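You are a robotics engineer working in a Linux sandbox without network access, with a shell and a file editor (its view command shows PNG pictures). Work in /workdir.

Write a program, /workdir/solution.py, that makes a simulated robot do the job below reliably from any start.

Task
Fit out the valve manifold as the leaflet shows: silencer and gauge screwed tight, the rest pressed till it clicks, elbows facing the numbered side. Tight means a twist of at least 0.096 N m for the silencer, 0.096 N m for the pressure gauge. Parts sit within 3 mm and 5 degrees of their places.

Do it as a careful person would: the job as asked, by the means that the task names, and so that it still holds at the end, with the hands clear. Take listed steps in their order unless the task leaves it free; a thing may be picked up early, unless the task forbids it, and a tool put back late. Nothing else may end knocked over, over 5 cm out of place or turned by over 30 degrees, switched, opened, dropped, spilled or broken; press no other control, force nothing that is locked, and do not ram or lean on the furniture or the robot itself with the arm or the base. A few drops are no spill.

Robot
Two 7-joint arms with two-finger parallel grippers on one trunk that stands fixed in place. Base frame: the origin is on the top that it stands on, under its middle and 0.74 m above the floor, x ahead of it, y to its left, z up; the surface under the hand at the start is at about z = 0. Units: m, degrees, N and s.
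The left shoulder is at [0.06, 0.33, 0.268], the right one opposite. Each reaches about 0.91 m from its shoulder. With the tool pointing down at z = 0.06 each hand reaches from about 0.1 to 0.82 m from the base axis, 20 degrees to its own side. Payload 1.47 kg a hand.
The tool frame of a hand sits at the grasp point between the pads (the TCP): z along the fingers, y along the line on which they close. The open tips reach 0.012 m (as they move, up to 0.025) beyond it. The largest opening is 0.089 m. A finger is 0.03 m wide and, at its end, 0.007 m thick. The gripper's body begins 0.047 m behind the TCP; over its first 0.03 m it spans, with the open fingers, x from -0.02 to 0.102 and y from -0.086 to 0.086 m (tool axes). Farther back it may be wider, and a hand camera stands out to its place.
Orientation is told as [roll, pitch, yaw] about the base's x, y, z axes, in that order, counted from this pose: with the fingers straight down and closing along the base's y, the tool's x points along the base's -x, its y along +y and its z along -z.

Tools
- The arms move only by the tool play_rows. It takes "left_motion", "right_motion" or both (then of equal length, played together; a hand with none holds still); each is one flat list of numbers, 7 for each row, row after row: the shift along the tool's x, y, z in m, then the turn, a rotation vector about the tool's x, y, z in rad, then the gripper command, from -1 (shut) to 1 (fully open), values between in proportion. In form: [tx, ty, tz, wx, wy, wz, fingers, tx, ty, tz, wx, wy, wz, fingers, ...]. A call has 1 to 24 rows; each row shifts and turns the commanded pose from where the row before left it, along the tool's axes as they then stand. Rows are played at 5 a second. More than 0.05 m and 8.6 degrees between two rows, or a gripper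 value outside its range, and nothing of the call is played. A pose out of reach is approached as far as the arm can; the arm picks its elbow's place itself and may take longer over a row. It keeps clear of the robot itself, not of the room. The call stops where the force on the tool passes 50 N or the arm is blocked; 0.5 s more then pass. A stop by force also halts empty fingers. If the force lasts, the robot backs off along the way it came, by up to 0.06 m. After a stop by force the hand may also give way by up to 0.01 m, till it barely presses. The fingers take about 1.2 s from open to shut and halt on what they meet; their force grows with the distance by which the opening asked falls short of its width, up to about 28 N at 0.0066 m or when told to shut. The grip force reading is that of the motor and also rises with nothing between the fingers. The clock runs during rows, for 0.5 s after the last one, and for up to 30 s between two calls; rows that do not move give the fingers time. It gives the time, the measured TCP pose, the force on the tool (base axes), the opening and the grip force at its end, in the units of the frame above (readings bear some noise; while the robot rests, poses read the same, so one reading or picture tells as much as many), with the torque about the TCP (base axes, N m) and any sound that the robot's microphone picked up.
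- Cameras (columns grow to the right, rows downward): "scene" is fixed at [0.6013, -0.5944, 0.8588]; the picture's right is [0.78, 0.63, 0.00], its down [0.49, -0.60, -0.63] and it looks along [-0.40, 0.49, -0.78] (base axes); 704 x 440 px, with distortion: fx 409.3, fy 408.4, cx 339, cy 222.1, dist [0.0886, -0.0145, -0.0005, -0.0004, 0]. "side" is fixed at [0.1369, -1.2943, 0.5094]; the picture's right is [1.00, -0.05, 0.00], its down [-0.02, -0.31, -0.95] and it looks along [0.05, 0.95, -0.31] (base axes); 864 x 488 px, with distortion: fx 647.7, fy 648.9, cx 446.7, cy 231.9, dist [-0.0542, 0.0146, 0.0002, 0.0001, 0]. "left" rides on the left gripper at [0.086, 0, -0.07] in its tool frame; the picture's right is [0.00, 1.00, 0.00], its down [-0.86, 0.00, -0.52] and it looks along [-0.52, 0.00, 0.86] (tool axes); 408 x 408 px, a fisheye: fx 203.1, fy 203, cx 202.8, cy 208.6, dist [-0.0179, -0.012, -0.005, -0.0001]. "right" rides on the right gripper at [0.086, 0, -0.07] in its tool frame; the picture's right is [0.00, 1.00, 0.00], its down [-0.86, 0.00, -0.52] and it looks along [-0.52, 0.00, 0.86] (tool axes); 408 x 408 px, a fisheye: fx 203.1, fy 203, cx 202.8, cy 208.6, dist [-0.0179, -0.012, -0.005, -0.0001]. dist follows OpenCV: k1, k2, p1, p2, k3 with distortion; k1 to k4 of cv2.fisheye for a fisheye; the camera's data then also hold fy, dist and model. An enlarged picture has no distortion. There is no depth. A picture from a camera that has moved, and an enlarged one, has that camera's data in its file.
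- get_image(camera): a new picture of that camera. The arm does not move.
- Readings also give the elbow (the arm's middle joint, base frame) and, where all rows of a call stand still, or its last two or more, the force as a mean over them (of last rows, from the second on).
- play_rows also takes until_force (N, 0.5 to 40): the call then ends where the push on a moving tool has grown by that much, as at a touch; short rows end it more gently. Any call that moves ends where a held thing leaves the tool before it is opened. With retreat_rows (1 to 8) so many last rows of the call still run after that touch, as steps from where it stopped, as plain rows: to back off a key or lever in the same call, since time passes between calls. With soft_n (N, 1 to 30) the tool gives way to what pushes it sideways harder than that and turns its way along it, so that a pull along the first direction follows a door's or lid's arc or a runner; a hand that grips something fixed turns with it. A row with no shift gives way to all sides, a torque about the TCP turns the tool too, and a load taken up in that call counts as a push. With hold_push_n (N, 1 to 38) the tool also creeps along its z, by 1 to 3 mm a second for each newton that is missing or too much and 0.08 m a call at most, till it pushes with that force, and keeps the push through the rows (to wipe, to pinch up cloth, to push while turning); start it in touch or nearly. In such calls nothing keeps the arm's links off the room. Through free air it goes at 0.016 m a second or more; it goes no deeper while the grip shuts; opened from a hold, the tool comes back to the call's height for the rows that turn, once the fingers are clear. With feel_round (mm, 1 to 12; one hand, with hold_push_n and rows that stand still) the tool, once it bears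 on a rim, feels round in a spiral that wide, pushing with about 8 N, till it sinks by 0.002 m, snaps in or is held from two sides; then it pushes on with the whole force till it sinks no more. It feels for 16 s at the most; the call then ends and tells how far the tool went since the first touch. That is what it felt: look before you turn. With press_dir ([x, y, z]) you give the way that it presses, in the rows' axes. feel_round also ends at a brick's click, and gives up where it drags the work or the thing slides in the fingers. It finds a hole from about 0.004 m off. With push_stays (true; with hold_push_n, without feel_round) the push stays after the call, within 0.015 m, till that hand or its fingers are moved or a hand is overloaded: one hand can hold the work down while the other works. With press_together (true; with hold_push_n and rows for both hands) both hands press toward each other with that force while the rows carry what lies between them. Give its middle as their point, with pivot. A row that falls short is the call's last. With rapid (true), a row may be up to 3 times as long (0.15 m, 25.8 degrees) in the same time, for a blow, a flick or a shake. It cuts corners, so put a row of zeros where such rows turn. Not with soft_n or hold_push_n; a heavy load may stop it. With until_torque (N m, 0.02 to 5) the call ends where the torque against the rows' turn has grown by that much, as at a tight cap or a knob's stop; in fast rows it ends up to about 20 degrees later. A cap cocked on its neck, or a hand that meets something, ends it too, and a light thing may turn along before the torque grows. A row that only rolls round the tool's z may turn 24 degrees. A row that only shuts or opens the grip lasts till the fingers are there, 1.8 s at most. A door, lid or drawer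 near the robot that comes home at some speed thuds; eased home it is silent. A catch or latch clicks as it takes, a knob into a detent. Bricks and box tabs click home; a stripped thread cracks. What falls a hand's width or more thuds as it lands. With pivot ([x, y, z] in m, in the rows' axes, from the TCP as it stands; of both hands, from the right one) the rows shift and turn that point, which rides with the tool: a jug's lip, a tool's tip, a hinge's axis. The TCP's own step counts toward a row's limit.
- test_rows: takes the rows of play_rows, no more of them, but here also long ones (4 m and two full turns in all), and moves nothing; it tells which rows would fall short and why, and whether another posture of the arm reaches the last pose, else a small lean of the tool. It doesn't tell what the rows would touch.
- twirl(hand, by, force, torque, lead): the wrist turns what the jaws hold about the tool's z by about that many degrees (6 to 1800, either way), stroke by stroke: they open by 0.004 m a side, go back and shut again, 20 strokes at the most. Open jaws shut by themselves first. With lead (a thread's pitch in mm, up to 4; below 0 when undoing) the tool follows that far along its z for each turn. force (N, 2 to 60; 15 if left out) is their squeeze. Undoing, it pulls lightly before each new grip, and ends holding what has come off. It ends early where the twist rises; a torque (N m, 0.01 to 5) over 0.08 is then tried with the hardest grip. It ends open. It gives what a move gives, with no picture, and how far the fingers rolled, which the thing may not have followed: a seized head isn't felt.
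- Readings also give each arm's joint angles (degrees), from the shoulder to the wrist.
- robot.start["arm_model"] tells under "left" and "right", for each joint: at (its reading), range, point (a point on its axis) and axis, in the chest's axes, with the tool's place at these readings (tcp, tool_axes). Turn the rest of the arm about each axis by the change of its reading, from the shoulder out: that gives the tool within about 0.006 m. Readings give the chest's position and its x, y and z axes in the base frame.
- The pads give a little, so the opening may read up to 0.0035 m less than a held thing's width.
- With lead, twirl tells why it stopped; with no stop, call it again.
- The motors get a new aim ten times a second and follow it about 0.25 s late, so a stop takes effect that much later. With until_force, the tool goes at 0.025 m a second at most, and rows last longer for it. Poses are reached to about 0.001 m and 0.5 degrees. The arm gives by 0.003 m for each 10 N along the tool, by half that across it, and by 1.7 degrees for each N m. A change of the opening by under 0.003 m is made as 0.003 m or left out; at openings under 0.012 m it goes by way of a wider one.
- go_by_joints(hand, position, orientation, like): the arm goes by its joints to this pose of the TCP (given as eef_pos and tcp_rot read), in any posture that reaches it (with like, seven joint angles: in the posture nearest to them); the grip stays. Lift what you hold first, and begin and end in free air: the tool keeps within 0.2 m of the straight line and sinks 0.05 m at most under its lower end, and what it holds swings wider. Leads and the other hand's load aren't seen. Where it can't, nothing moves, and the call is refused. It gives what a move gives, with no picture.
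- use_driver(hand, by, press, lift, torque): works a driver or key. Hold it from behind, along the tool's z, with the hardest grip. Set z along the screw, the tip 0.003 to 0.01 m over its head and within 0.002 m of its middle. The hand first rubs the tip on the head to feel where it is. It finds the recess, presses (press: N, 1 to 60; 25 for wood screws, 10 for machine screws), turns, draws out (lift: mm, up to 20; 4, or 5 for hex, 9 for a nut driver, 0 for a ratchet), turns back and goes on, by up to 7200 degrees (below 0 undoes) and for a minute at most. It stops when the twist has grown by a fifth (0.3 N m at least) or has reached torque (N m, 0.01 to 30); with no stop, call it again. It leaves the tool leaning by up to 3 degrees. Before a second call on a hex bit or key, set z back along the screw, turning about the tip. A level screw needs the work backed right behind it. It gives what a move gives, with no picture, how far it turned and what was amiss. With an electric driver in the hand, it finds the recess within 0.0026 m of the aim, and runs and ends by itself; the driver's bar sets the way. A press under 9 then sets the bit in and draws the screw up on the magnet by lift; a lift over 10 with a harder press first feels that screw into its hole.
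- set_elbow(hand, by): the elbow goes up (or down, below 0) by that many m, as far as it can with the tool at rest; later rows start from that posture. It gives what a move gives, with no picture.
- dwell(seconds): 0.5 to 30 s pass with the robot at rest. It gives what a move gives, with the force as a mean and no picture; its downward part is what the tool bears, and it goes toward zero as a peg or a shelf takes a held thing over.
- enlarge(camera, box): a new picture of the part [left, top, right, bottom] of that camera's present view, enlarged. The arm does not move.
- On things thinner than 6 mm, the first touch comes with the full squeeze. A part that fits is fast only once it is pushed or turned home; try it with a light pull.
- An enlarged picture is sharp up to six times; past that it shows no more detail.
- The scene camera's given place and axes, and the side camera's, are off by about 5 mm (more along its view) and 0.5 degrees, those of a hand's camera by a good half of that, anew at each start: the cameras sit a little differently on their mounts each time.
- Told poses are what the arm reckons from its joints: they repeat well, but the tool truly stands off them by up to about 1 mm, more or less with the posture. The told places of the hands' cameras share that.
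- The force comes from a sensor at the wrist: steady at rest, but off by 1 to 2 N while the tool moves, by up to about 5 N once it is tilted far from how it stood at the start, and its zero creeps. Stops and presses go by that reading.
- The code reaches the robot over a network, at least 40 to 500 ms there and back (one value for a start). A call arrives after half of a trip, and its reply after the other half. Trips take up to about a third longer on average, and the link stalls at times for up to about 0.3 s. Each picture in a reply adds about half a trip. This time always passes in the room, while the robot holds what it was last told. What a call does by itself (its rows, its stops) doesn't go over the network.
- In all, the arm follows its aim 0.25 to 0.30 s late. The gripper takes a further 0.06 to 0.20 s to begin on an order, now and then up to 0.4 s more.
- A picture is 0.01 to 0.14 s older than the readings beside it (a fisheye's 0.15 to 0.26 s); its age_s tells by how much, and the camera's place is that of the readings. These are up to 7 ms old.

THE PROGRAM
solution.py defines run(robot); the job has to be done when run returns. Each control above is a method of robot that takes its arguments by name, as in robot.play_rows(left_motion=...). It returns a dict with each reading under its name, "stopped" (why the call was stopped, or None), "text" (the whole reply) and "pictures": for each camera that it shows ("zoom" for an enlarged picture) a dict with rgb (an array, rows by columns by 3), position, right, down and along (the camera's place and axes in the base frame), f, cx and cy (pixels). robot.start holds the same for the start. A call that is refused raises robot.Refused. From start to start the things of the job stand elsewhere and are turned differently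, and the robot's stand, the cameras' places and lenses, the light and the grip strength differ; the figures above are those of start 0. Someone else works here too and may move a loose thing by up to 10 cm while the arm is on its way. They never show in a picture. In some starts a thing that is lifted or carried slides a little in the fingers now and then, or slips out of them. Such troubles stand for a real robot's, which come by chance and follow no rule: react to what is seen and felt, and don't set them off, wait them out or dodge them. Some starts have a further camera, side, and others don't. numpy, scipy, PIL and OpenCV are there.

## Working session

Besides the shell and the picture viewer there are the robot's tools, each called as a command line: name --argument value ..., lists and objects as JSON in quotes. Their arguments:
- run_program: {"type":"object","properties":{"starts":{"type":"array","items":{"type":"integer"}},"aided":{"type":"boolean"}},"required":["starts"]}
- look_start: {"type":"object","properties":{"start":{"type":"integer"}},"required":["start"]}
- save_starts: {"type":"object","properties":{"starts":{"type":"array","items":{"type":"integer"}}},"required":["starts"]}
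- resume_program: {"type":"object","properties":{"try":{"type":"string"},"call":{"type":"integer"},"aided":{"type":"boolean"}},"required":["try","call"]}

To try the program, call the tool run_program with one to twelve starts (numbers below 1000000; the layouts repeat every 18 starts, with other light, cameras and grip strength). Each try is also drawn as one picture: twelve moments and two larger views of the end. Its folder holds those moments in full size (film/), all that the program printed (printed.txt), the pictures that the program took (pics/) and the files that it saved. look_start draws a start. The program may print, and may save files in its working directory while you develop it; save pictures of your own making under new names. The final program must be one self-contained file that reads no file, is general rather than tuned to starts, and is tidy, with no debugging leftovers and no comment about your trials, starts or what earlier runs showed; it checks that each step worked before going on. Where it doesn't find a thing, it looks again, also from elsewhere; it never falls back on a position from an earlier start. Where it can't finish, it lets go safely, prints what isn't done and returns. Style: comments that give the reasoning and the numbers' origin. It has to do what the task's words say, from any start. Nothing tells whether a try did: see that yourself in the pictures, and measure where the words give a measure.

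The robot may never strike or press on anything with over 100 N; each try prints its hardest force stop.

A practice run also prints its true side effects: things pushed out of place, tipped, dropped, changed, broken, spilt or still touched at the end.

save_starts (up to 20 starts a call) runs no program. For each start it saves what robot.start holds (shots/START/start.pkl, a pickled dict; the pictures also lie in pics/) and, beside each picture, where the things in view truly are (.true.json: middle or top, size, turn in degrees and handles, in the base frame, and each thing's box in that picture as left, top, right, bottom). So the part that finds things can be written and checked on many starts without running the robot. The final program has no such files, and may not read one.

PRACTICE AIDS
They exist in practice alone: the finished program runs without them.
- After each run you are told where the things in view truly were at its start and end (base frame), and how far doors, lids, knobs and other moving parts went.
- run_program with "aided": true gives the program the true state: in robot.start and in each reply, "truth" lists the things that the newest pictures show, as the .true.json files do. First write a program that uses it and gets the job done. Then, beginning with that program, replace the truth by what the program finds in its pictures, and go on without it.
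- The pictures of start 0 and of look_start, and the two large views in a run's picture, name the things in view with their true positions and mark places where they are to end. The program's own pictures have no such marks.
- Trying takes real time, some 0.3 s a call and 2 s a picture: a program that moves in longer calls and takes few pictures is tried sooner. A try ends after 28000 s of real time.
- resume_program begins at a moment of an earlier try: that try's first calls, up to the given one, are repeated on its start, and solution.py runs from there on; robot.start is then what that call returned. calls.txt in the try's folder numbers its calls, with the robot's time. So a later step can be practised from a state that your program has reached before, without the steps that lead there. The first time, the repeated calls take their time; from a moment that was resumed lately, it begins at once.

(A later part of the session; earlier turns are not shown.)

run_program --starts '[1027,1029,1032,1035,1036,1037,1020,1021,1022,1023,1024,1025]'

```text
start 1027: the program ran to its end; ended at 1684 s after 538 calls; force stops 0; side effects: none; picture: runs/044_start1027/film.png
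truly, at the start (base frame, m): solenoid valve middle [0.264, 0.325, 0.01], turned -72.0 degrees; solenoid valve middle [0.161, 0.446, 0.01], turned 17.0 degrees; solenoid valve middle [0.433, 0.263, 0.01], turned 130.0 degrees; blanking plate middle [0.457, 0.458, 0.009], turned -76.0 degrees; solenoid valve middle [0.458, 0.126, 0.01], turned 98.0 degrees; elbow fitting middle [0.171, 0.076, 0.007], turned 97.0 degrees; elbow fitting middle [0.547, -0.317, 0.007], turned 22.0 degrees; elbow fitting middle [0.203, -0.366, 0.007], turned 40.0 degrees; elbow fitting middle [0.457, -0.045, 0.007], turned 122.0 degrees; port stopper middle [0.203, 0.02, 0.007], turned 46.0 degrees; pressure gauge middle [0.41, -0.131, 0.02], turned -70.0 degrees; silencer middle [0.219, -0.021, 0.008], turned 143.0 degrees; leaflet middle [0.65, -0.063, 0.133], turned -91.0 degrees
truly, at the end (base frame, m): solenoid valve middle [0.32, 0.12, 0.055], turned -90.0 degrees; solenoid valve middle [0.32, 0.075, 0.055], turned -90.0 degrees; solenoid valve middle [0.32, 0.03, 0.055], turned -90.0 degrees; blanking plate middle [0.32, -0.015, 0.041], turned -90.0 degrees; solenoid valve middle [0.32, -0.06, 0.055], turned -90.0 degrees; elbow fitting middle [0.248, -0.06, 0.044], turned -90.0 degrees; elbow fitting middle [0.247, 0.03, 0.044], turned -90.0 degrees; elbow fitting middle [0.247, 0.12, 0.044], turned -90.0 degrees; elbow fitting middle [0.247, 0.075, 0.044], turned -89.0 degrees; port stopper middle [0.255, -0.015, 0.04], turned -99.0 degrees; pressure gauge middle [0.3, 0.178, 0.044], turned -65.0 degrees; undrilled tube middle [0.39, 1.05, 0.03], turned -90.0 degrees; undrilled tube middle [0.45, 1.05, 0.03], turned -90.0 degrees
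#233 elbow in port 1: the elbow is no longer in the left hand
#538 All parts are fitted.
#538 cpu 416

start 1029: the program ran to its end; ended at 2324 s after 702 calls; force stops 1, the hardest at 50 N; side effects: none; picture: runs/044_start1029/film.png
truly, at the start (base frame, m): solenoid valve middle [0.281, 0.38, 0.01], turned -40.0 degrees; solenoid valve middle [0.428, 0.268, 0.01], turned -174.0 degrees; solenoid valve middle [0.422, 0.047, 0.01], turned 174.0 degrees; blanking plate middle [0.309, 0.242, 0.009], turned -163.0 degrees; solenoid valve middle [0.161, 0.158, 0.01], turned -138.0 degrees; elbow fitting middle [0.529, -0.316, 0.007], turned -150.0 degrees; elbow fitting middle [0.459, -0.365, 0.007], turned -80.0 degrees; elbow fitting middle [0.163, -0.14, 0.007], turned 119.0 degrees; elbow fitting middle [0.463, -0.253, 0.007], turned 66.0 degrees; port stopper middle [0.466, -0.11, 0.007], turned -133.0 degrees; pressure gauge middle [0.383, -0.225, 0.02], turned -82.0 degrees; silencer middle [0.459, -0.028, 0.008], turned -68.0 degrees; leaflet middle [0.627, 0.023, 0.133], turned -85.0 degrees
truly, at the end (base frame, m): solenoid valve middle [0.32, -0.02, 0.055], turned -90.0 degrees; solenoid valve middle [0.319, 0.025, 0.056], turned -91.0 degrees; solenoid valve middle [0.32, 0.067, 0.057], turned -90.0 degrees; blanking plate middle [0.32, -0.065, 0.041], turned -90.0 degrees; solenoid valve middle [0.32, -0.11, 0.055], turned -90.0 degrees; elbow fitting middle [0.248, -0.11, 0.044], turned -88.0 degrees; elbow fitting middle [0.247, 0.025, 0.044], turned -90.0 degrees; elbow fitting middle [0.247, 0.07, 0.044], turned -90.0 degrees; elbow fitting middle [0.248, -0.02, 0.044], turned -89.0 degrees; port stopper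 middle [0.255, -0.065, 0.04], turned -89.0 degrees; pressure gauge middle [0.3, 0.128, 0.044], turned -75.0 degrees; silencer middle [0.3, -0.168, 0.046], turned -174.0 degrees; undrilled tube middle [0.39, 1.0, 0.03], turned -90.0 degrees; undrilled tube middle [0.45, 1.0, 0.03], turned -90.0 degrees
#206 blanking plate at station 4: the blanking plate is no longer in the left hand
#263 blanking plate at station 4: the blanking plate sits askew in the fingers
#465 elbow in port 3: the elbow is no longer in the left hand
#702 All parts are fitted.
#702 cpu 468

start 1032: the program ran to its end; ended at 2395 s after 932 calls; force stops 0; side effects: none; picture: runs/044_start1032/film.png
truly, at the start (base frame, m): solenoid valve middle [0.386, 0.095, 0.01], turned 147.0 degrees; solenoid valve middle [0.251, 0.275, 0.01], turned -161.0 degrees; solenoid valve middle [0.467, 0.024, 0.01], turned -153.0 degrees; blanking plate middle [0.429, 0.303, 0.009], turned -83.0 degrees; solenoid valve middle [0.41, 0.425, 0.01], turned 66.0 degrees; elbow fitting middle [0.498, -0.127, 0.007], turned 90.0 degrees; elbow fitting middle [0.421, -0.165, 0.007], turned -117.0 degrees; elbow fitting middle [0.365, -0.567, 0.007], turned 114.0 degrees; elbow fitting middle [0.11, -0.215, 0.007], turned -146.0 degrees; port stopper middle [0.453, -0.267, 0.007], turned 30.0 degrees; pressure gauge middle [0.24, -0.421, 0.02], turned 24.0 degrees; silencer middle [0.246, -0.482, 0.008], turned -154.0 degrees; leaflet middle [0.648, -0.052, 0.133], turned -94.0 degrees
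truly, at the end (base frame, m): solenoid valve middle [0.32, -0.07, 0.055], turned -90.0 degrees; solenoid valve middle [0.32, -0.025, 0.055], turned -90.0 degrees; solenoid valve middle [0.32, 0.02, 0.055], turned -90.0 degrees; blanking plate middle [0.32, -0.115, 0.041], turned -90.0 degrees; solenoid valve middle [0.32, -0.16, 0.055], turned -90.0 degrees; elbow fitting middle [0.248, -0.07, 0.044], turned -89.0 degrees; elbow fitting middle [0.248, -0.025, 0.044], turned -89.0 degrees; elbow fitting middle [0.247, 0.02, 0.044], turned -89.0 degrees; elbow fitting middle [0.248, -0.16, 0.044], turned -90.0 degrees; port stopper middle [0.255, -0.115, 0.04], turned -84.0 degrees; pressure gauge middle [0.3, 0.078, 0.044], turned 39.0 degrees; silencer middle [0.3, -0.218, 0.046], turned -177.0 degrees; undrilled tube middle [0.39, 0.95, 0.03], turned -90.0 degrees; undrilled tube middle [0.45, 0.95, 0.03], turned -90.0 degrees
#83 red valve at station 2: the red valve is no longer in the right hand
#183 blue valve at station 3: the blue valve is no longer in the right hand
#289 blanking plate at station 4: the blanking plate sits askew in the fingers
#384 blanking plate at station 4: the blanking plate has not stayed in its place
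#455 blanking plate at station 4: the blanking plate does not go into its place
#541 elbow in port 1: the elbow is no longer in the right hand
#932 All parts are fitted.
#932 cpu 628

start 1035: the program ran to its end; ended at 1836 s after 627 calls; force stops 0; side effects: none; picture: runs/044_start1035/film.png
truly, at the start (base frame, m): solenoid valve middle [0.366, 0.327, 0.01], turned 122.0 degrees; solenoid valve middle [0.466, 0.22, 0.01], turned 2.0 degrees; solenoid valve middle [0.459, 0.399, 0.01], turned -105.0 degrees; blanking plate middle [0.319, 0.458, 0.009], turned -111.0 degrees; solenoid valve middle [0.421, 0.058, 0.01], turned 79.0 degrees; elbow fitting middle [0.43, -0.031, 0.007], turned 129.0 degrees; elbow fitting middle [0.188, -0.084, 0.007], turned -2.0 degrees; elbow fitting middle [0.456, -0.126, 0.007], turned 79.0 degrees; elbow fitting middle [0.314, -0.181, 0.007], turned -100.0 degrees; port stopper middle [0.293, -0.451, 0.007], turned 33.0 degrees; pressure gauge middle [0.428, -0.399, 0.02], turned -88.0 degrees; silencer middle [0.386, -0.172, 0.008], turned -133.0 degrees; leaflet middle [0.646, -0.065, 0.133], turned -99.0 degrees
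truly, at the end (base frame, m): solenoid valve middle [0.32, 0.03, 0.055], turned -90.0 degrees; solenoid valve middle [0.319, 0.075, 0.056], turned -90.0 degrees; solenoid valve middle [0.319, 0.12, 0.056], turned -91.0 degrees; blanking plate middle [0.32, -0.015, 0.041], turned -90.0 degrees; solenoid valve middle [0.32, -0.06, 0.055], turned -90.0 degrees; elbow fitting middle [0.247, 0.12, 0.044], turned -90.0 degrees; elbow fitting middle [0.248, -0.06, 0.044], turned -89.0 degrees; elbow fitting middle [0.247, 0.075, 0.044], turned -90.0 degrees; elbow fitting middle [0.247, 0.03, 0.044], turned -89.0 degrees; port stopper middle [0.255, -0.015, 0.04], turned -87.0 degrees; pressure gauge middle [0.3, 0.178, 0.044], turned -82.0 degrees; silencer middle [0.3, -0.118, 0.046], turned -177.0 degrees; undrilled tube middle [0.39, 1.05, 0.03], turned -90.0 degrees; undrilled tube middle [0.45, 1.05, 0.03], turned -90.0 degrees
#251 blanking plate at station 4: the blanking plate has not stayed in its place
#627 All parts are fitted.
#627 cpu 557

start 1036: the program ran to its end; ended at 2638 s after 844 calls; force stops 0; side effects: none; picture: runs/044_start1036/film.png
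truly, at the start (base frame, m): solenoid valve middle [0.464, 0.149, 0.01], turned 113.0 degrees; solenoid valve middle [0.451, 0.339, 0.01], turned -137.0 degrees; solenoid valve middle [0.305, 0.511, 0.01], turned 165.0 degrees; blanking plate middle [0.153, 0.522, 0.009], turned -52.0 degrees; solenoid valve middle [0.428, 0.443, 0.01], turned 95.0 degrees; elbow fitting middle [0.494, -0.263, 0.007], turned 86.0 degrees; elbow fitting middle [0.374, -0.397, 0.007], turned 79.0 degrees; elbow fitting middle [0.13, -0.242, 0.007], turned -179.0 degrees; elbow fitting middle [0.461, -0.061, 0.007], turned 82.0 degrees; port stopper middle [0.131, -0.091, 0.007], turned 179.0 degrees; pressure gauge middle [0.416, -0.231, 0.02], turned 93.0 degrees; silencer middle [0.214, 0.023, 0.008], turned 40.0 degrees; leaflet middle [0.669, 0.17, 0.133], turned -90.0 degrees
truly, at the end (base frame, m): solenoid valve middle [0.32, 0.22, 0.055], turned -90.0 degrees; solenoid valve middle [0.32, 0.175, 0.055], turned -90.0 degrees; solenoid valve middle [0.32, 0.13, 0.055], turned -90.0 degrees; blanking plate middle [0.32, 0.085, 0.041], turned -90.0 degrees; solenoid valve middle [0.32, 0.04, 0.055], turned -90.0 degrees; elbow fitting middle [0.247, 0.175, 0.044], turned -90.0 degrees; elbow fitting middle [0.247, 0.04, 0.044], turned -90.0 degrees; elbow fitting middle [0.248, 0.22, 0.044], turned -91.0 degrees; elbow fitting middle [0.247, 0.13, 0.044], turned -90.0 degrees; port stopper middle [0.255, 0.085, 0.04], turned 7.0 degrees; pressure gauge middle [0.3, 0.278, 0.044], turned 108.0 degrees; silencer middle [0.3, -0.018, 0.046], turned -174.0 degrees; arbor flange middle [0.37, -0.985, 0.006], turned -90.0 degrees; arbor middle [0.37, -1.09, 0.099], turned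 -78.0 degrees
#94 red valve at station 2: the red valve is no longer in the left hand
#310 elbow in port 1: the fingers met something on their way to the elbow
#476 elbow in port 5: the elbow is no longer in the right hand
#528 elbow in port 5: the elbow is no longer in the right hand
#568 elbow in port 5: the elbow is no longer in the left hand
#678 stopper in port 4: the stopper is no longer in the left hand
#844 All parts are fitted.
#844 cpu 642

start 1037: the program ran to its end; ended at 2800 s after 858 calls; force stops 0; side effects: none; picture: runs/044_start1037/film.png
truly, at the start (base frame, m): solenoid valve middle [0.389, 0.127, 0.01], turned -109.0 degrees; solenoid valve middle [0.383, -0.135, 0.01], turned -160.0 degrees; solenoid valve middle [0.268, 0.17, 0.01], turned -22.0 degrees; blanking plate middle [0.155, 0.208, 0.009], turned -81.0 degrees; solenoid valve middle [0.386, 0.272, 0.01], turned -147.0 degrees; elbow fitting middle [0.183, -0.611, 0.007], turned -102.0 degrees; elbow fitting middle [0.386, -0.577, 0.007], turned -161.0 degrees; elbow fitting middle [0.189, -0.447, 0.007], turned -171.0 degrees; elbow fitting middle [0.105, -0.171, 0.007], turned 1.0 degrees; port stopper middle [0.38, -0.33, 0.007], turned 160.0 degrees; pressure gauge middle [0.199, -0.337, 0.02], turned -165.0 degrees; silencer middle [0.153, -0.277, 0.008], turned 53.0 degrees; leaflet middle [0.641, -0.091, 0.133], turned -86.0 degrees
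truly, at the end (base frame, m): solenoid valve middle [0.27, -0.03, 0.055], turned -90.0 degrees; solenoid valve middle [0.27, -0.075, 0.056], turned -89.0 degrees; solenoid valve middle [0.27, -0.12, 0.055], turned -90.0 degrees; blanking plate middle [0.27, -0.165, 0.041], turned -90.0 degrees; solenoid valve middle [0.27, -0.21, 0.055], turned -90.0 degrees; elbow fitting middle [0.197, -0.03, 0.044], turned -90.0 degrees; elbow fitting middle [0.197, -0.21, 0.044], turned -90.0 degrees; elbow fitting middle [0.197, -0.12, 0.044], turned -90.0 degrees; elbow fitting middle [0.198, -0.075, 0.044], turned -89.0 degrees; port stopper middle [0.205, -0.165, 0.04], turned -91.0 degrees; pressure gauge middle [0.25, 0.028, 0.044], turned -180.0 degrees; silencer middle [0.25, -0.268, 0.046], turned -55.0 degrees; undrilled tube middle [0.34, 0.9, 0.03], turned -90.0 degrees; undrilled tube middle [0.4, 0.9, 0.03], turned -90.0 degrees; supply carton middle [0.675, 0.74, 0.05], turned -94.0 degrees; supply carton middle [0.675, -0.63, 0.05], turned -94.0 degrees
#43 blue valve at station 1: the fingers met something on their way to the gauge
#314 elbow in port 2: the elbow is no longer in the right hand
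#717 silencer in the right-hand hole: go_by_joints was refused: it found no way there; nothing moved
#858 All parts are fitted.
#858 cpu 349

start 1020: the program ran to its end; ended at 3063 s after 892 calls; force stops 0; side effects: none; picture: runs/044_start1020/film.png
truly, at the start (base frame, m): solenoid valve middle [0.406, 0.441, 0.01], turned 108.0 degrees; solenoid valve middle [0.113, 0.433, 0.01], turned -154.0 degrees; solenoid valve middle [0.383, 0.126, 0.01], turned -132.0 degrees; blanking plate middle [0.304, 0.437, 0.009], turned 41.0 degrees; solenoid valve middle [0.356, 0.61, 0.01], turned -43.0 degrees; elbow fitting middle [0.087, -0.192, 0.007], turned 48.0 degrees; elbow fitting middle [0.114, -0.057, 0.007], turned -36.0 degrees; elbow fitting middle [0.169, -0.343, 0.007], turned -130.0 degrees; elbow fitting middle [0.134, 0.036, 0.007], turned 68.0 degrees; port stopper middle [0.435, -0.28, 0.007], turned -85.0 degrees; pressure gauge middle [0.388, 0.031, 0.02], turned 155.0 degrees; silencer middle [0.4, -0.076, 0.008], turned -88.0 degrees; leaflet middle [0.567, 0.041, 0.133], turned -91.0 degrees; bench bin middle [0.675, 0.69, 0.03], turned -87.0 degrees
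truly, at the end (base frame, m): solenoid valve middle [0.27, 0.18, 0.055], turned -90.0 degrees; solenoid valve middle [0.27, 0.225, 0.055], turned -90.0 degrees; solenoid valve middle [0.27, 0.268, 0.056], turned -90.0 degrees; blanking plate middle [0.27, 0.135, 0.041], turned -90.0 degrees; solenoid valve middle [0.27, 0.09, 0.055], turned -90.0 degrees; elbow fitting middle [0.26, -0.34, 0.007], turned -91.0 degrees; elbow fitting middle [0.197, 0.18, 0.044], turned -90.0 degrees; elbow fitting middle [0.197, 0.225, 0.044], turned -90.0 degrees; elbow fitting middle [0.197, 0.27, 0.044], turned -90.0 degrees; port stopper middle [0.435, -0.28, 0.007], turned -85.0 degrees; pressure gauge middle [0.381, 0.002, 0.02], turned 169.0 degrees; silencer middle [0.4, -0.076, 0.008], turned -88.0 degrees; arbor flange middle [0.32, -0.935, 0.006], turned -90.0 degrees; arbor middle [0.32, -1.04, 0.099], turned -78.0 degrees; supply carton middle [0.675, -0.33, 0.05], turned -94.0 degrees; arbor flange middle [0.21, -1.04, 0.006], turned -90.0 degrees
#96 red valve at station 2: the red valve is no longer in the left hand
#264 blanking plate at station 4: the blanking plate is no longer in the left hand
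#389 elbow in port 2: the left hand does not get to [ 0.24 -0.35  0.05]
#425 elbow in port 2: the left hand does not get to [ 0.24 -0.35  0.05]
#474 elbow in port 2: the left hand does not get to [ 0.24 -0.35  0.05]
#508 elbow in port 2: the left hand does not get to [ 0.24 -0.35  0.05]
#602 elbow in port 3: the left hand does not get to [ 0.24 -0.35  0.05]
#645 elbow in port 3: the left hand does not get to [ 0.24 -0.35  0.05]
#746 elbow in port 5: the left hand does not get to [ 0.24 -0.35  0.05]
#786 elbow in port 5: the left hand does not get to [ 0.24 -0.35  0.05]
#821 elbow in port 5: the left hand does not get to [ 0.24 -0.35  0.05]
#857 elbow in port 5: the left hand does not get to [ 0.24 -0.35  0.05]
#892 elbow in port 5: the left hand does not get to [ 0.24 -0.35  0.05]
#892   File "solution.py", line 1727, in work
    print(f"{kind.name} {where}: {trouble}")
    ~~~~~^^^^^^^^^^^^^^^^^^^^^^^^^^^^^^^^^^^
  File "solution.py", line 1803, in print
    if SAID[-5:]==[a]*
#892 cpu 1160

start 1021: the program ran to its end; ended at 1974 s after 656 calls; force stops 0; side effects: none; picture: runs/044_start1021/film.png
truly, at the start (base frame, m): solenoid valve middle [0.172, 0.204, 0.01], turned 156.0 degrees; solenoid valve middle [0.433, 0.094, 0.01], turned 4.0 degrees; solenoid valve middle [0.199, 0.31, 0.01], turned 27.0 degrees; blanking plate middle [0.152, 0.515, 0.009], turned 32.0 degrees; solenoid valve middle [0.487, 0.303, 0.01], turned -36.0 degrees; elbow fitting middle [0.2, -0.029, 0.007], turned 68.0 degrees; elbow fitting middle [0.187, -0.215, 0.007], turned -106.0 degrees; elbow fitting middle [0.496, -0.287, 0.007], turned 173.0 degrees; elbow fitting middle [0.403, -0.502, 0.007], turned 151.0 degrees; port stopper middle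 [0.398, -0.032, 0.007], turned -170.0 degrees; pressure gauge middle [0.219, -0.379, 0.02], turned 8.0 degrees; silencer middle [0.445, -0.158, 0.008], turned -112.0 degrees; leaflet middle [0.65, -0.004, 0.133], turned -105.0 degrees
truly, at the end (base frame, m): solenoid valve middle [0.32, 0.12, 0.055], turned -90.0 degrees; solenoid valve middle [0.32, 0.075, 0.055], turned -90.0 degrees; solenoid valve middle [0.32, 0.03, 0.056], turned -91.0 degrees; blanking plate middle [0.32, -0.015, 0.041], turned -90.0 degrees; solenoid valve middle [0.32, -0.06, 0.055], turned -90.0 degrees; elbow fitting middle [0.247, 0.12, 0.044], turned -90.0 degrees; elbow fitting middle [0.247, 0.075, 0.044], turned -90.0 degrees; elbow fitting middle [0.247, 0.03, 0.044], turned -90.0 degrees; elbow fitting middle [0.248, -0.06, 0.044], turned -89.0 degrees; port stopper middle [0.255, -0.015, 0.04], turned -75.0 degrees; pressure gauge middle [0.3, 0.178, 0.044], turned 13.0 degrees; silencer middle [0.3, -0.118, 0.046], turned -173.0 degrees; undrilled tube middle [0.39, 1.05, 0.03], turned -90.0 degrees; undrilled tube middle [0.45, 1.05, 0.03], turned -90.0 degrees
#75 red valve at station 2: the red valve is no longer in the left hand
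#149 blue valve at station 3: the right hand does not get to [0.2  0.32 0.08]
#183 blue valve at station 3: the right hand does not get to [0.21 0.31 0.05]
#656 All parts are fitted.
#656 cpu 196

start 1022: the program ran to its end; ended at 2045 s after 620 calls; force stops 0; side effects: none; picture: runs/044_start1022/film.png
truly, at the start (base frame, m): solenoid valve middle [0.289, 0.442, 0.01], turned -103.0 degrees; solenoid valve middle [0.356, 0.13, 0.01], turned -56.0 degrees; solenoid valve middle [0.407, 0.525, 0.01], turned -120.0 degrees; blanking plate middle [0.193, 0.317, 0.009], turned -2.0 degrees; solenoid valve middle [0.117, 0.553, 0.01], turned -162.0 degrees; elbow fitting middle [0.159, 0.057, 0.007], turned 103.0 degrees; elbow fitting middle [0.253, -0.126, 0.009], turned -106.0 degrees; elbow fitting middle [0.156, -0.289, 0.007], turned 9.0 degrees; elbow fitting middle [0.465, -0.064, 0.007], turned 176.0 degrees; port stopper middle [0.309, -0.426, 0.007], turned -105.0 degrees; pressure gauge middle [0.33, 0.02, 0.02], turned -73.0 degrees; silencer middle [0.36, -0.243, 0.008], turned -111.0 degrees; leaflet middle [0.565, 0.216, 0.133], turned -80.0 degrees; bench bin middle [0.675, 0.59, 0.03], turned -87.0 degrees
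truly, at the end (base frame, m): solenoid valve middle [0.27, 0.08, 0.055], turned -90.0 degrees; solenoid valve middle [0.27, 0.125, 0.055], turned -90.0 degrees; solenoid valve middle [0.27, 0.17, 0.055], turned -90.0 degrees; blanking plate middle [0.27, 0.035, 0.041], turned -90.0 degrees; solenoid valve middle [0.27, -0.01, 0.055], turned -90.0 degrees; elbow fitting middle [0.197, 0.08, 0.044], turned -90.0 degrees; elbow fitting middle [0.197, 0.17, 0.044], turned -90.0 degrees; elbow fitting middle [0.198, -0.01, 0.044], turned -90.0 degrees; elbow fitting middle [0.197, 0.125, 0.044], turned -90.0 degrees; port stopper middle [0.205, 0.035, 0.04], turned -92.0 degrees; pressure gauge middle [0.25, 0.228, 0.044], turned -69.0 degrees; silencer middle [0.25, -0.068, 0.046], turned -176.0 degrees; arbor flange middle [0.32, -1.035, 0.006], turned -90.0 degrees; bench bin middle [0.675, -0.79, 0.03], turned -87.0 degrees
#620 All parts are fitted.
#620 cpu 128

start 1023: the program did not end by itself; ended at 53 s after 28 calls; force stops 0; side effects: none; picture: runs/044_start1023/film.png
truly, at the start (base frame, m): solenoid valve middle [0.359, 0.246, 0.01], turned 33.0 degrees; solenoid valve middle [0.395, -0.14, 0.01], turned -18.0 degrees; solenoid valve middle [0.283, 0.128, 0.01], turned -68.0 degrees; blanking plate middle [0.24, 0.015, 0.009], turned 89.0 degrees; solenoid valve middle [0.495, 0.052, 0.01], turned -67.0 degrees; elbow fitting middle [0.306, -0.727, 0.007], turned 67.0 degrees; elbow fitting middle [0.339, -0.295, 0.007], turned 159.0 degrees; elbow fitting middle [0.054, -0.507, 0.007], turned -175.0 degrees; elbow fitting middle [0.19, -0.42, 0.014], turned 166.0 degrees; port stopper middle [0.146, -0.593, 0.007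], turned -109.0 degrees; pressure gauge middle [0.367, -0.471, 0.016], turned 178.0 degrees; silencer middle [0.374, -0.408, 0.008], turned -165.0 degrees; leaflet middle [0.607, -0.313, 0.133], turned -98.0 degrees
truly, at the end (base frame, m): solenoid valve middle [0.359, 0.246, 0.01], turned 33.0 degrees; solenoid valve middle [0.395, -0.14, 0.01], turned -18.0 degrees; solenoid valve middle [0.283, 0.128, 0.01], turned -68.0 degrees; blanking plate middle [0.24, 0.015, 0.009], turned 89.0 degrees; solenoid valve middle [0.495, 0.052, 0.01], turned -67.0 degrees; elbow fitting middle [0.306, -0.727, 0.007], turned 67.0 degrees; elbow fitting middle [0.339, -0.295, 0.007], turned 159.0 degrees; elbow fitting middle [0.054, -0.507, 0.007], turned -175.0 degrees; elbow fitting middle [0.19, -0.42, 0.014], turned 166.0 degrees; port stopper middle [0.146, -0.593, 0.007], turned -109.0 degrees; pressure gauge middle [0.367, -0.471, 0.016], turned 178.0 degrees; silencer middle [0.374, -0.408, 0.008], turned -165.0 degrees; undrilled tube middle [0.34, 0.8, 0.03], turned -90.0 degrees; undrilled tube middle [0.4, 0.8, 0.03], turned -90.0 degrees; supply carton middle [0.675, 0.64, 0.05], turned -94.0 degrees

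start 1024: the program ran to its end; ended at 1902 s after 571 calls; force stops 0; side effects: none; picture: runs/044_start1024/film.png
truly, at the start (base frame, m): solenoid valve middle [0.346, 0.363, 0.01], turned -1.0 degrees; solenoid valve middle [0.273, 0.484, 0.01], turned -51.0 degrees; solenoid valve middle [0.422, 0.047, 0.01], turned 47.0 degrees; blanking plate middle [0.455, 0.487, 0.009], turned -88.0 degrees; solenoid valve middle [0.528, 0.368, 0.01], turned -176.0 degrees; elbow fitting middle [0.398, -0.089, 0.007], turned -65.0 degrees; elbow fitting middle [0.467, -0.349, 0.007], turned 118.0 degrees; elbow fitting middle [0.183, -0.415, 0.007], turned -102.0 degrees; elbow fitting middle [0.138, -0.093, 0.007], turned 2.0 degrees; port stopper middle [0.174, -0.49, 0.007], turned 71.0 degrees; pressure gauge middle [0.212, -0.35, 0.02], turned 55.0 degrees; silencer middle [0.454, -0.081, 0.008], turned -74.0 degrees; leaflet middle [0.676, 0.043, 0.133], turned -96.0 degrees
truly, at the end (base frame, m): solenoid valve middle [0.32, 0.12, 0.056], turned -90.0 degrees; solenoid valve middle [0.32, 0.075, 0.055], turned -90.0 degrees; solenoid valve middle [0.32, 0.03, 0.055], turned -90.0 degrees; blanking plate middle [0.32, -0.015, 0.041], turned -90.0 degrees; solenoid valve middle [0.32, -0.06, 0.055], turned -90.0 degrees; elbow fitting middle [0.247, 0.12, 0.044], turned -90.0 degrees; elbow fitting middle [0.247, 0.03, 0.044], turned -89.0 degrees; elbow fitting middle [0.248, -0.06, 0.044], turned -90.0 degrees; elbow fitting middle [0.247, 0.075, 0.044], turned -90.0 degrees; port stopper middle [0.255, -0.015, 0.04], turned -79.0 degrees; pressure gauge middle [0.3, 0.178, 0.044], turned 63.0 degrees; silencer middle [0.3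, -0.118, 0.046], turned -176.0 degrees; undrilled tube middle [0.39, 1.05, 0.03], turned -90.0 degrees; undrilled tube middle [0.45, 1.05, 0.03], turned -90.0 degrees
#288 elbow in port 2: the elbow is no longer in the right hand
#571 All parts are fitted.
#571 cpu 375

start 1025: the program ran to its end; ended at 1858 s after 681 calls; force stops 0; side effects: none; picture: runs/044_start1025/film.png
truly, at the start (base frame, m): solenoid valve middle [0.138, 0.724, 0.01], turned 141.0 degrees; solenoid valve middle [0.121, 0.452, 0.01], turned 30.0 degrees; solenoid valve middle [0.335, 0.563, 0.01], turned -119.0 degrees; blanking plate middle [0.23, 0.575, 0.009], turned -155.0 degrees; solenoid valve middle [0.317, 0.439, 0.01], turned 7.0 degrees; elbow fitting middle [0.061, -0.1, 0.007], turned 46.0 degrees; elbow fitting middle [0.067, -0.192, 0.007], turned -176.0 degrees; elbow fitting middle [0.155, 0.155, 0.007], turned -154.0 degrees; elbow fitting middle [0.357, 0.196, 0.007], turned 104.0 degrees; port stopper middle [0.092, 0.026, 0.007], turned 129.0 degrees; pressure gauge middle [0.262, -0.036, 0.016], turned 0.0 degrees; silencer middle [0.343, 0.112, 0.008], turned 40.0 degrees; leaflet middle [0.597, 0.176, 0.133], turned -107.0 degrees
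truly, at the end (base frame, m): solenoid valve middle [0.27, 0.18, 0.055], turned -90.0 degrees; solenoid valve middle [0.27, 0.225, 0.055], turned -90.0 degrees; solenoid valve middle [0.27, 0.27, 0.055], turned -90.0 degrees; blanking plate middle [0.27, 0.135, 0.041], turned -90.0 degrees; solenoid valve middle [0.27, 0.09, 0.055], turned -90.0 degrees; elbow fitting middle [0.197, 0.27, 0.044], turned -90.0 degrees; elbow fitting middle [0.197, 0.18, 0.044], turned -89.0 degrees; elbow fitting middle [0.197, 0.09, 0.044], turned -89.0 degrees; elbow fitting middle [0.197, 0.225, 0.044], turned -90.0 degrees; port stopper middle [0.205, 0.135, 0.04], turned -60.0 degrees; pressure gauge middle [0.25, 0.328, 0.044], turned 3.0 degrees; silencer middle [0.25, 0.032, 0.046], turned -175.0 degrees; arbor flange middle [0.32, -0.935, 0.006], turned -90.0 degrees; arbor middle [0.32, -1.04, 0.099], turned -78.0 degrees; arbor flange middle [0.21, -1.04, 0.006], turned -90.0 degrees; bench bin middle [0.675, -0.69, 0.03], turned -87.0 degrees
#681 All parts are fitted.
#681 cpu 187
```

```bash
cd /workdir/runs; ls 044_start1023; cat 044_start1023/printed.txt | tail -20; tail -8 044_start1023/calls.txt | cut -c1-200; echo; cat 044_start1029/trace.txt | cut -c1-900
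```

```text
calls.txt
film
film.png
pics
printed.txt
solution.py
21 44.4 s get_image
22 47.1 s play_rows
23 47.1 s get_image
24 49.8 s play_rows
25 49.9 s get_image
26 52.5 s play_rows
27 52.6 s get_image
28 52.7 s enlarge

#26 SURVEY red0.8 gre0.8 blu0.8 gau0.1 gau0.6 sil0.8 sto0.8 elb0.6 blu0.8 bla0.5 gau0.3 elb0.6 elb0.4 elb0.5 #31 look l blu 423.3,48.0,9.6 0.75 w72.0/72.0 pass 0.77 -0.9,-0.1,-0.5 4d held 0.82 -2.3,-0.1,-2.7 4d #61 seat 0.6,-0.7 8:6.0 10F:2.4 18:1.7 [#68 snap] 24:-1.2 ok r t=212
#76 look l red 427.9,269.3,9.6 0.74 w72.0/72.0 pass 0.90 -1.1,-0.1,-0.8 1d held 0.92 -1.4,-0.1,-0.5 0d #105 seat 0.7,-1.1 8:6.1 10F:2.4 18:2.0 [#112 the force on the tool passed its limit at 50 N (the readings are from  snap] 24:0.0 ok r t=343
#120 look l blu 279.4,379.8,9.7 0.77 w72.0/72.0 pass 0.92 -0.9,0.3,-0.8 1d held 0.81 -0.5,-0.0,0.3 1d #144 seat 0.6,-1.1 8:5.3 18:3.2 [#148 snap] 24:-0.8 ok r t=450
#154 look r gre 161.7,158.2,9.8 0.63 w45.9/46.2 ASIDE #167 look r gre 159.6,160.4,9.6 0.75 w72.0/72.0 pass 0.79 -1.6,-0.6,0.2 2d held 0.71 -3.4,0.1,-1.3 0d #191 seat -0.3,-0.3 8:5.9 18:2.2 [#195 snap] 24:-1.6 ok l t=570
#200 look l bla 308.4,243.1,8.9 0.72 w19.9/20.0 [#206 the held thing left the tool]
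#206 blanking plate at station 4: the blanking plate is no longer in the left hand
#231 SURVEY gau0.6 sil0.8 sto0.8 elb0.5 sto0.4 bla0.7 bla0.3 gau0.1 bla0.3 elb0.7 elb0.5 elb0.5 #235 look l bla 387.6,150.1,9.9 0.69 w72.0/72.0 pass 0.34 -0.0,2.4,-0.4 2d held 0.36 -3.0,-0.2,-3.7 9d
#263 blanking plate at station 4: the blanking plate sits askew in the fingers
#294 SURVEY gau0.6 bla0.6 sil0.9 sto0.8 elb0.6 sto0.3 elb0.4 bla0.3 gau0.1 elb0.3 elb0.4 elb0.4 #304 look l bla None #308 look r bla 174.9,-39.4,9.8 0.55 w72.0/72.0 pass 0.97 -2.2,-0.9,0.7 2d held 0.82 -2.4,0.1,-2.2 0d #335 seat -0.5,-0.2 8:0.1 [#340 snap] 18:-1.2 ok l t=1064
#346 look r elb 163.5,-140.4,7.1 0.40 w8.1/8.0 pass 0.76 -0.2,0.3,2.9 1d held 0.67 -1.9,-0.1,-2.2 0d #368 seat -0.9,-0.7 8:1.8 18:1.7 [#374 snap] 24:0.4 sight 0.5,0.1,0.2 0.4d ok l t=1170
#382 look r elb 458.6,-366.0,7.0 0.49 w28.8/28.8 ASIDE #396 look r elb 459.4,-380.0,7.0 0.50 w8.1/8.0 pass 0.77 -0.2,-0.5,2.4 0d held 0.68 -0.8,-0.0,-0.5 1d #426 seat -0.5,-0.1 8:1.1 18:0.9 [#432 snap] 24:0.0 sight 0.0,-0.4,0.2 0.0d ok l t=1354
#440 look r elb 462.8,-253.8,7.1 0.49 w8.1/8.0 pass 0.25 -0.3,2.4,1.4 7d [#465 the held thing left the tool]
#465 elbow in port 3: the elbow is no longer in the left hand
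#488 SURVEY gau0.6 elb0.3 elb0.4 elb0.3 gau0.1 sil0.8 sto0.8 elb0.2 elb0.5 gau0.3 elb0.2 elb0.4 elb0.1 elb0.5 #492 look r elb 212.8,223.3,7.0 0.53 w8.1/8.0 pass 0.75 -0.2,-0.3,2.6 0d held 0.74 -1.2,-0.1,-1.8 1d #514 seat -0.4,-0.3 8:1.8 18:1.6 [#518 snap] 24:0.5 sight 0.0,-0.0,0.2 0.8d ok l t=1652
#526 look r elb 529.3,-317.1,7.0 0.47 w8.1/8.0 pass 0.28 -0.3,2.5,1.9 5d held 0.79 -2.2,-0.2,-0.6 0d #551 seat 0.2,-0.6 8:1.3 18:1.0 [#557 snap] 24:-0.1 sight -0.0,0.2,0.1 1.6d ok l t=1796
#564 look l sto 466.9,-108.5,7.4 0.77 w8.1/8.0 pass 0.82 -0.7,0.7,0.1 0d held 0.67 -0.2,-0.0,0.1 1d #592 seat 0.7,-1.2 8:1.5 18:1.2 [#596 snap] 24:-2.7 ok r t=1902
#603 look l sil 459.2,-27.2,9.7 0.84 #607 look r sil 459.1,-28.3,9.6 0.75 w44.0/43.8 ASIDE #623 look r sil 458.8,-19.8,9.7 0.67 w19.6/18.5 pass 0.84 -1.2,0.2,1.8 2d held 0.87 -0.9,-0.0,-0.5 1d #646 seat -0.4,-0.8 8:4.5 3:4.5 [#655 the twist at the wrist rose to the torque asked for 1058.0] ok l t=2127
#661 look r gau 383.4,-225.2,19.7 0.56 w39.5/40.0 held 0.66 -1.9,-0.1,-0.6 2d #668 seat 0.6,-0.8 8:3.8 3:3.8 [#676 980.0] [#677 the twist at the wrist rose to the torque asked for 84.0] ok r t=2271
sight 0.6,0.3,0.0 0.5d sight -0.1,-0.4,0.1 0.2d sight 0.1,-0.4,0.2 0.7d sight -0.0,-0.1,0.4 1.5d
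#702 All parts are fitted.
#702 cpu 468
```

```bash
cd /workdir/runs; cat 044_start1020/trace.txt | cut -c1-700 | head -30
```

```text
#33 SURVEY blu0.8 gau0.6 sil0.9 elb0.6 elb0.5 blu0.7 red0.8 gre0.8 bla0.7 sto0.7 elb0.5 elb0.5 #37 look l blu 382.8,126.6,9.6 0.75 w72.0/72.0 pass 0.67 -0.3,1.1,-1.7 2d held 0.82 -1.2,-0.0,0.0 0d #62 seat -0.9,-0.4 8:6.1 10F:2.6 18:2.2 24:0.3 [#69 snap] 30:-0.6 ok r t=203
#77 look l red 112.6,432.1,9.8 0.60 w72.3/72.0 ASIDE #90 look l red 480.2,382.1,9.6 0.77 w72.0/72.0 [#96 the held thing left the tool]
#96 red valve at station 2: the red valve is no longer in the left hand
#118 SURVEY red0.8 gau0.2 gau0.7 sil0.9 elb0.5 blu0.6 elb0.5 gre0.8 bla0.6 elb0.2 gau0.2 sto0.7 elb0.6 elb0.5 #122 look l red 418.8,51.5,9.6 0.77 w72.3/72.3 ASIDE #136 look l red 379.4,101.2,9.6 0.79 w72.0/72.0 pass 0.88 -0.3,-0.3,-1.7 3d held 0.89 -1.0,0.0,0.0 0d #162 seat -0.8,-0.3 8:5.9 18:2.2 [#168 snap] 24:-1.4 ok r t=501
#177 look l blu 406.3,440.6,9.6 0.77 w72.0/72.0 pass 0.94 0.1,-0.1,-1.8 1d held 0.85 -0.5,0.0,-0.2 0d #204 seat -0.8,-0.7 8:5.9 18:2.2 [#210 snap] 24:-1.6 ok r t=621
#219 look l gre 355.3,610.3,9.7 0.80 w72.0/72.0 pass 0.95 -0.0,0.1,-2.7 1d held 0.83 -0.6,0.0,-1.2 1d #244 seat -0.6,-0.4 8:3.5 18:1.4 [#250 snap] 24:-2.4 ok r t=741
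#258 look l bla 304.7,436.2,8.9 0.68 w19.8/20.0 [#264 the held thing left the tool thud]
#264 blanking plate at station 4: the blanking plate is no longer in the left hand
#292 SURVEY gau0.7 sil0.8 elb0.6 elb0.5 bla0.4 bla0.3 elb0.1 bla0.5 sto0.8 elb0.6 elb0.6 #303 look l bla None #305 look l bla 306.1,420.9,8.9 0.65 w19.8/20.0 held 0.73 -0.6,0.1,-1.1 1d #316 seat -0.8,0.6 8:5.7 [#321 snap] 18:-0.8 ok l t=995
#326 look l elb 132.9,35.3,7.1 0.41 w8.0/8.0 pass 0.66 0.3,1.0,0.2 1d held 0.71 0.6,0.1,-0.7 1d #354 seat -0.5,-0.8 8:1.0 18:0.8 [#360 snap] 24:-0.6 sight -0.1,0.4,0.3 0.3d ok r t=1114
#367 look r elb 87.2,-192.6,7.0 0.48 w41.9/42.0 ASIDE #385 look l elb 262.3,-339.4,7.1 0.52 [#387 row 1 (row 1: the arm would meet the robot's body; short by 0.034 m and 0.0 degrees)] [#388 row 1 (row 1: the arm would meet the robot's body; short by 0.034 m and 0.0 degrees)] [#389 row 1 (row 1: the arm would meet the robot's body; short by 0.034 m and 0.0 degrees)]
#389 elbow in port 2: the left hand does not get to [ 0.24 -0.35  0.05]
#415 SURVEY elb0.3 gau0.7 sil0.9 elb0.2 elb0.4 elb0.6 elb0.2 sto0.8 elb0.5 elb0.6 elb0.6 #421 look l elb 261.5,-339.5,7.0 0.51 [#423 row 1 (row 1: the arm would meet the robot's body; short by 0.034 m and 0.0 degrees)] [#424 row 1 (row 1: the arm would meet the robot's body; short by 0.034 m and 0.0 degrees)] [#425 row 1 (row 1: the arm would meet the robot's body; short by 0.034 m and 0.0 degrees)]
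#425 elbow in port 2: the left hand does not get to [ 0.24 -0.35  0.05]
#453 SURVEY elb0.2 gau0.1 gau0.7 sil0.9 elb0.5 sto0.8 elb0.4 elb0.4 elb0.3 gau0.2 elb0.6 elb0.5 #462 look r elb 269.1,228.1,53.0 0.25 #470 look l elb 261.4,-339.8,7.0 0.50 [#472 row 1 (row 1: the arm would meet the robot's body; short by 0.035 m and 0.0 degrees)] [#473 row 1 (row 1: the arm would meet the robot's body; short by 0.035 m and 0.0 degrees)] [#474 row 1 (row 1: the arm would meet the robot's body; short by 0.035 m and 0.0 degrees)]
#474 elbow in port 2: the left hand does not get to [ 0.24 -0.35  0.05]
#499 SURVEY gau0.7 elb0.2 sil0.8 sto0.3 elb0.3 elb0.5 elb0.2 sto0.7 elb0.5 elb0.5 elb0.7 #504 look l elb 262.2,-339.8,7.1 0.52 [#506 row 1 (row 1: the arm would meet the robot's body; short by 0.035 m and 0.0 degrees)] [#507 row 1 (row 1: the arm would meet the robot's body; short by 0.035 m and 0.0 degrees)] [#508 row 1 (row 1: the arm would meet the robot's body; short by 0.035 m and 0.0 degrees)]
#508 elbow in port 2: the left hand does not get to [ 0.24 -0.35  0.05]
#533 SURVEY elb0.3 gau0.7 sil0.8 elb0.3 elb0.2 elb0.4 elb0.2 sto0.7 elb0.5 elb0.6 elb0.6 #535 look r elb 169.6,-343.3,7.0 0.54 w28.8/28.8 ASIDE #552 look l elb 400.6,-198.9,7.0 0.49 w8.0/8.0 pass 0.60 0.3,-0.4,-0.2 1d held 0.65 -2.7,-0.1,0.4 7d #580 seat -1.4,-0.4 8:0.9 18:0.7 [#586 snap] 24:-0.5 sight 1.1,-0.1,0.1 0.1d ok r t=1962
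#598 look l elb 261.3,-339.3,7.0 0.50 [#600 row 1 (row 1: the arm would meet the robot's body; short by 0.035 m and 0.0 degrees)] [#601 row 1 (row 1: the arm would meet the robot's body; short by 0.035 m and 0.0 degrees)] [#602 row 1 (row 1: the arm would meet the robot's body; short by 0.035 m and 0.0 degrees)]
#602 elbow in port 3: the left hand does not get to [ 0.24 -0.35  0.05]
#631 SURVEY elb0.4 gau0.1 elb0.2 gau0.7 sil0.9 elb0.5 sto0.8 elb0.4 elb0.4 elb0.4 gau0.2 elb0.2 elb0.6 #638 look l elb 290.3,246.1,39.0 0.11 #641 look l elb 260.6,-339.1,7.0 0.51 [#643 row 1 (row 1: the arm would meet the robot's body; short by 0.034 m and 0.0 degrees)] [#644 row 1 (row 1: the arm would meet the robot's body; short by 0.034 m and 0.0 degrees)] [#645 row 1 (row 1: the arm would meet the robot's body; short by 0.034 m and 0.0 degrees)]
#645 elbow in port 3: the left hand does not get to [ 0.24 -0.35  0.05]
#673 SURVEY gau0.7 elb0.2 sil0.9 elb0.6 elb0.3 elb0.6 elb0.2 sto0.8 elb0.5 #676 look r elb 113.8,-57.6,7.0 0.51 w41.9/42.0 ASIDE #696 look l elb 120.1,-160.6,7.1 0.48 w8.0/8.0 pass 0.64 0.8,-0.4,-2.4 1d held 0.63 -0.1,-0.1,1.3 1d #725 seat -0.8,-0.8 8:1.2 18:0.8 [#729 snap] 24:-1.1 sight 0.2,0.1,0.1 -0.3d ok r t=2487
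#742 look l elb 261.0,-339.7,7.0 0.51 [#744 row 1 (row 1: the arm would meet the robot's body; short by 0.035 m and 0.0 degrees)] [#745 row 1 (row 1: the arm would meet the robot's body; short by 0.036 m and 0.0 degrees)] [#746 row 1 (row 1: the arm would meet the robot's body; short by 0.035 m and 0.0 degrees)]
#746 elbow in port 5: the left hand does not get to [ 0.24 -0.35  0.05]
#776 SURVEY gau0.7 elb0.3 sil0.8 elb0.5 elb0.2 elb0.6 elb0.3 sto0.8 elb0.6 #782 look l elb 261.5,-339.9,7.0 0.49 [#784 row 1 (row 1: the arm would meet the robot's body; short by 0.035 m and 0.0 degrees)] [#785 row 1 (row 1: the arm would meet the robot's body; short by 0.035 m and 0.0 degrees)] [#786 row 1 (row 1: the arm would meet the robot's body; short by 0.035 m and 0.0 degrees)]
#786 elbow in port 5: the left hand does not get to [ 0.24 -0.35  0.05]
#812 SURVEY gau0.1 elb0.2 gau0.1 gau0.7 sil0.9 elb0.3 elb0.1 elb0.3 elb0.3 gau0.2 sto0.7 elb0.6 #817 look l elb 261.9,-339.6,7.0 0.52 [#819 row 1 (row 1: the arm would meet the robot's body; short by 0.035 m and 0.0 degrees)] [#820 row 1 (row 1: the arm would meet the robot's body; short by 0.035 m and 0.0 degrees)] [#821 row 1 (row 1: the arm would meet the robot's body; short by 0.035 m and 0.0 degrees)]
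#821 elbow in port 5: the left hand does not get to [ 0.24 -0.35  0.05]
```

```bash
cd /workdir/runs; ls 044_start1023/pics | head -40; cat ../dev/lib.py; cat ../dev/t_sv.py; cat ../dev/ax.py
```

```text
000_left.json
000_left.png
000_right.json
000_right.png
000_scene.json
000_scene.png
000_side.json
000_side.png
012_left.json
012_left.png
014_left.json
014_left.png
017_left.json
017_left.png
019_left.json
019_left.png
020_zoom.json
020_zoom.png
027_right.json
027_right.png
029_right.json
029_right.png
032_right.json
032_right.png
034_right.json
034_right.png
035_zoom.json
035_zoom.png
import glob,pickle,sys,time,json
src=''.join(open(f).read() for f in sorted(glob.glob('/workdir/dev/p[0-9]*.py')))
exec(compile(src,'sol','exec'))
def L(f): return pickle.load(open(f,'rb'))
def survey(s,run='*'):
    D=L(glob.glob(f'/workdir/runs/{run}_start{s}/survey.pkl')[-1]); st=D['start']
    eyes={h:Eye(st['pictures'][h],tool_pose(st[h+'_eef_pos'],st[h+'_tcp_rot'])) for h in HANDS}
    V={(v['h'],v['tag']):View(v['pic'],pose(v['pose'][1],v['pose'][0]),eyes[v['h']]) for v in D['views']}
    return D,eyes,V
PAL=np.array([[60,110,80],[0,0,0],[255,255,255],[255,0,0],[0,255,0],[0,0,255],[255,180,0]],np.float32)
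def overlay(view,solids,T,screens=(),k=2,im=None,reach=3):
    if im is None: im=cv2.resize(np.clip(255*(view.rgb/255)**0.75,0,255).astype(np.uint8),None,fx=k,fy=k,interpolation=cv2.INTER_CUBIC)
    P,N,C=rims(view,solids,T,screens)
    if len(P):
        uv=view.pixels(P,T); off,st=edges(view,uv,N,C,reach)
        for a,o,s in zip(uv,off,st):
            cv2.circle(im,tuple(((a+0.5)*k-0.5).round().astype(int).tolist()),1,(255,255,0) if abs(o)<1.5 and s>0.1 else (255,0,255),-1)
    return im
def sheet(ims,cols,f='/tmp/a.png',scale=1):
    h=max(i.shape[0] for i in ims); w=max(i.shape[1] for i in ims); n=-(-len(ims)//cols)
    W=np.zeros((h*n,w*cols,3),np.uint8)
    for k,i in enumerate(ims): W[k//cols*h:k//cols*h+i.shape[0],k%cols*w:k%cols*w+i.shape[1]]=i
    cv2.imwrite(f,cv2.resize(W,None,fx=scale,fy=scale,interpolation=cv2.INTER_AREA)[...,::-1])
KIND={k.name:k for k,_,_ in STEPS}
def logged(run):
    D=L(glob.glob(f'/workdir/runs/{run}*/log.pkl')[-1]); st=D['start']
    eyes={h:Eye(st['pictures'][h],tool_pose(st[h+'_eef_pos'],st[h+'_tcp_rot'])) for h in HANDS} if 'left' in st['pictures'] and 'right' in st['pictures'] else None
    for h,e in eyes.items(): e.mount=D['mounts'][h]; e.mat=D['mats'][h]
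    for v in D['views']: v['view']=View(v['pic'],v['tool'],eyes[v['h']])
    return D,{v['n']:v for v in D['views']}
def show(v,k=1): return cv2.resize(np.clip(255*(v.rgb/255)**0.75,0,255).astype(np.uint8),None,fx=k,fy=k,interpolation=cv2.INTER_CUBIC)
def bench_of(D,v):
    B=Bench([Arm(D['start'],h).shoulder for h in HANDS]); B.manifold=v['manifold']
    lay_out(B,[Chart(w['view'],WIDEST) for w in D['views'][:10] if w['who']=='survey' and w['pic'].get('model')=='fisheye'])
    B.fitted=[Thing(KIND[n],T) for n,T in v['fitted']]; B.loose=[Thing(KIND[n],T,d,s) for n,T,d,s in v['loose']]
    return B
def classmap(v):
    c=v.classes(v.smooth)[...,:7]; return (c@PAL/np.maximum(c.sum(-1,keepdims=True),1)).astype(np.uint8)
def cached(s,W={}):
    if not W: W.update(L('/tmp/worlds.pkl'))
    w=W[s]; arms={h:Arm(w['start'],h) for h in HANDS}; B=Bench([a.shoulder for a in arms.values()])
    B.manifold,B.fixed.z,B.top=w['manifold'],w['fixed'],w['top']; B.loose=[Thing(KIND[n],T,d,s) for n,T,d,s in w['loose']]
    return B,Planner(arms,B)
exec(open('/workdir/dev/t_find.py').read().split("if __name__")[0])
import re,multiprocessing as mp
def one(f):
    run=f.split('/')[-2]; s=int(re.search(r'start(\d+)',run).group(1))
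    try: D,V=logged(run)
    except Exception as e: return run+' skip'
    first=[w for w in D['views'][:10] if w['who']=='survey' and w['pic'].get('model')=='fisheye']
    v=D['views'][-1]; B=bench_of(D,v); B.fitted=[]; B.loose=[]
    for w in first: find_parts(Chart(w['view'],WIDEST),B)
    TR=truth(s); bad=[]; ok=[]
    if not TR: return run+' no truth'
    for th in B.loose:
        tr=min(TR,key=lambda t:np.linalg.norm(th.middle-t['centre'])); d=np.linalg.norm(th.middle-tr['centre'])
        if d<0.012 and th.kind.name.split()[-1] in tr['name']: ok.append(th.score)
        else: bad.append('%s %.2f %s'%(th.kind.name,th.score,th.middle[:2].round(2)))
    return '%s ok %d min %.2f FALSE %s'%(run,len(ok),min(ok),bad)
if __name__=='__main__':
    with mp.Pool(4) as p:
        for r in p.imap(one,[f for pat in sys.argv[1:] for f in sorted(glob.glob('/workdir/runs/%s*/log.pkl'%pat))]): print(r)
import pickle,sys,glob,re
D=pickle.load(open(glob.glob('/workdir/runs/%s*/log.pkl'%sys.argv[1])[-1],'rb')); h={'l':'left','r':'right'}[sys.argv[2]]
for n,c,a,t in D['all']:
    if int(sys.argv[3])<=n<=int(sys.argv[4]):
        d=dict(l.split(': ',1) for l in t.split('\n') if ': ' in l)
        f=[v for k,v in d.items() if k.startswith(h+'_contact')]
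        print(n,c[:6],{k[:6]:v for k,v in a.items() if k not in('press_dir','position','orientation','like','box','camera')} or '',d.get(h+'_eef_pos'),d.get(h+'_tcp_rot'),'F',*f,'T',d.get(h+'_torque'),'w',d.get(h+'_grip_width'),d.get('heard',''),[l[:90] for l in t.split('\n') if l.startswith('stopped')] or '',d.get(h+'_joint angles') if len(sys.argv)>5 else '')
```

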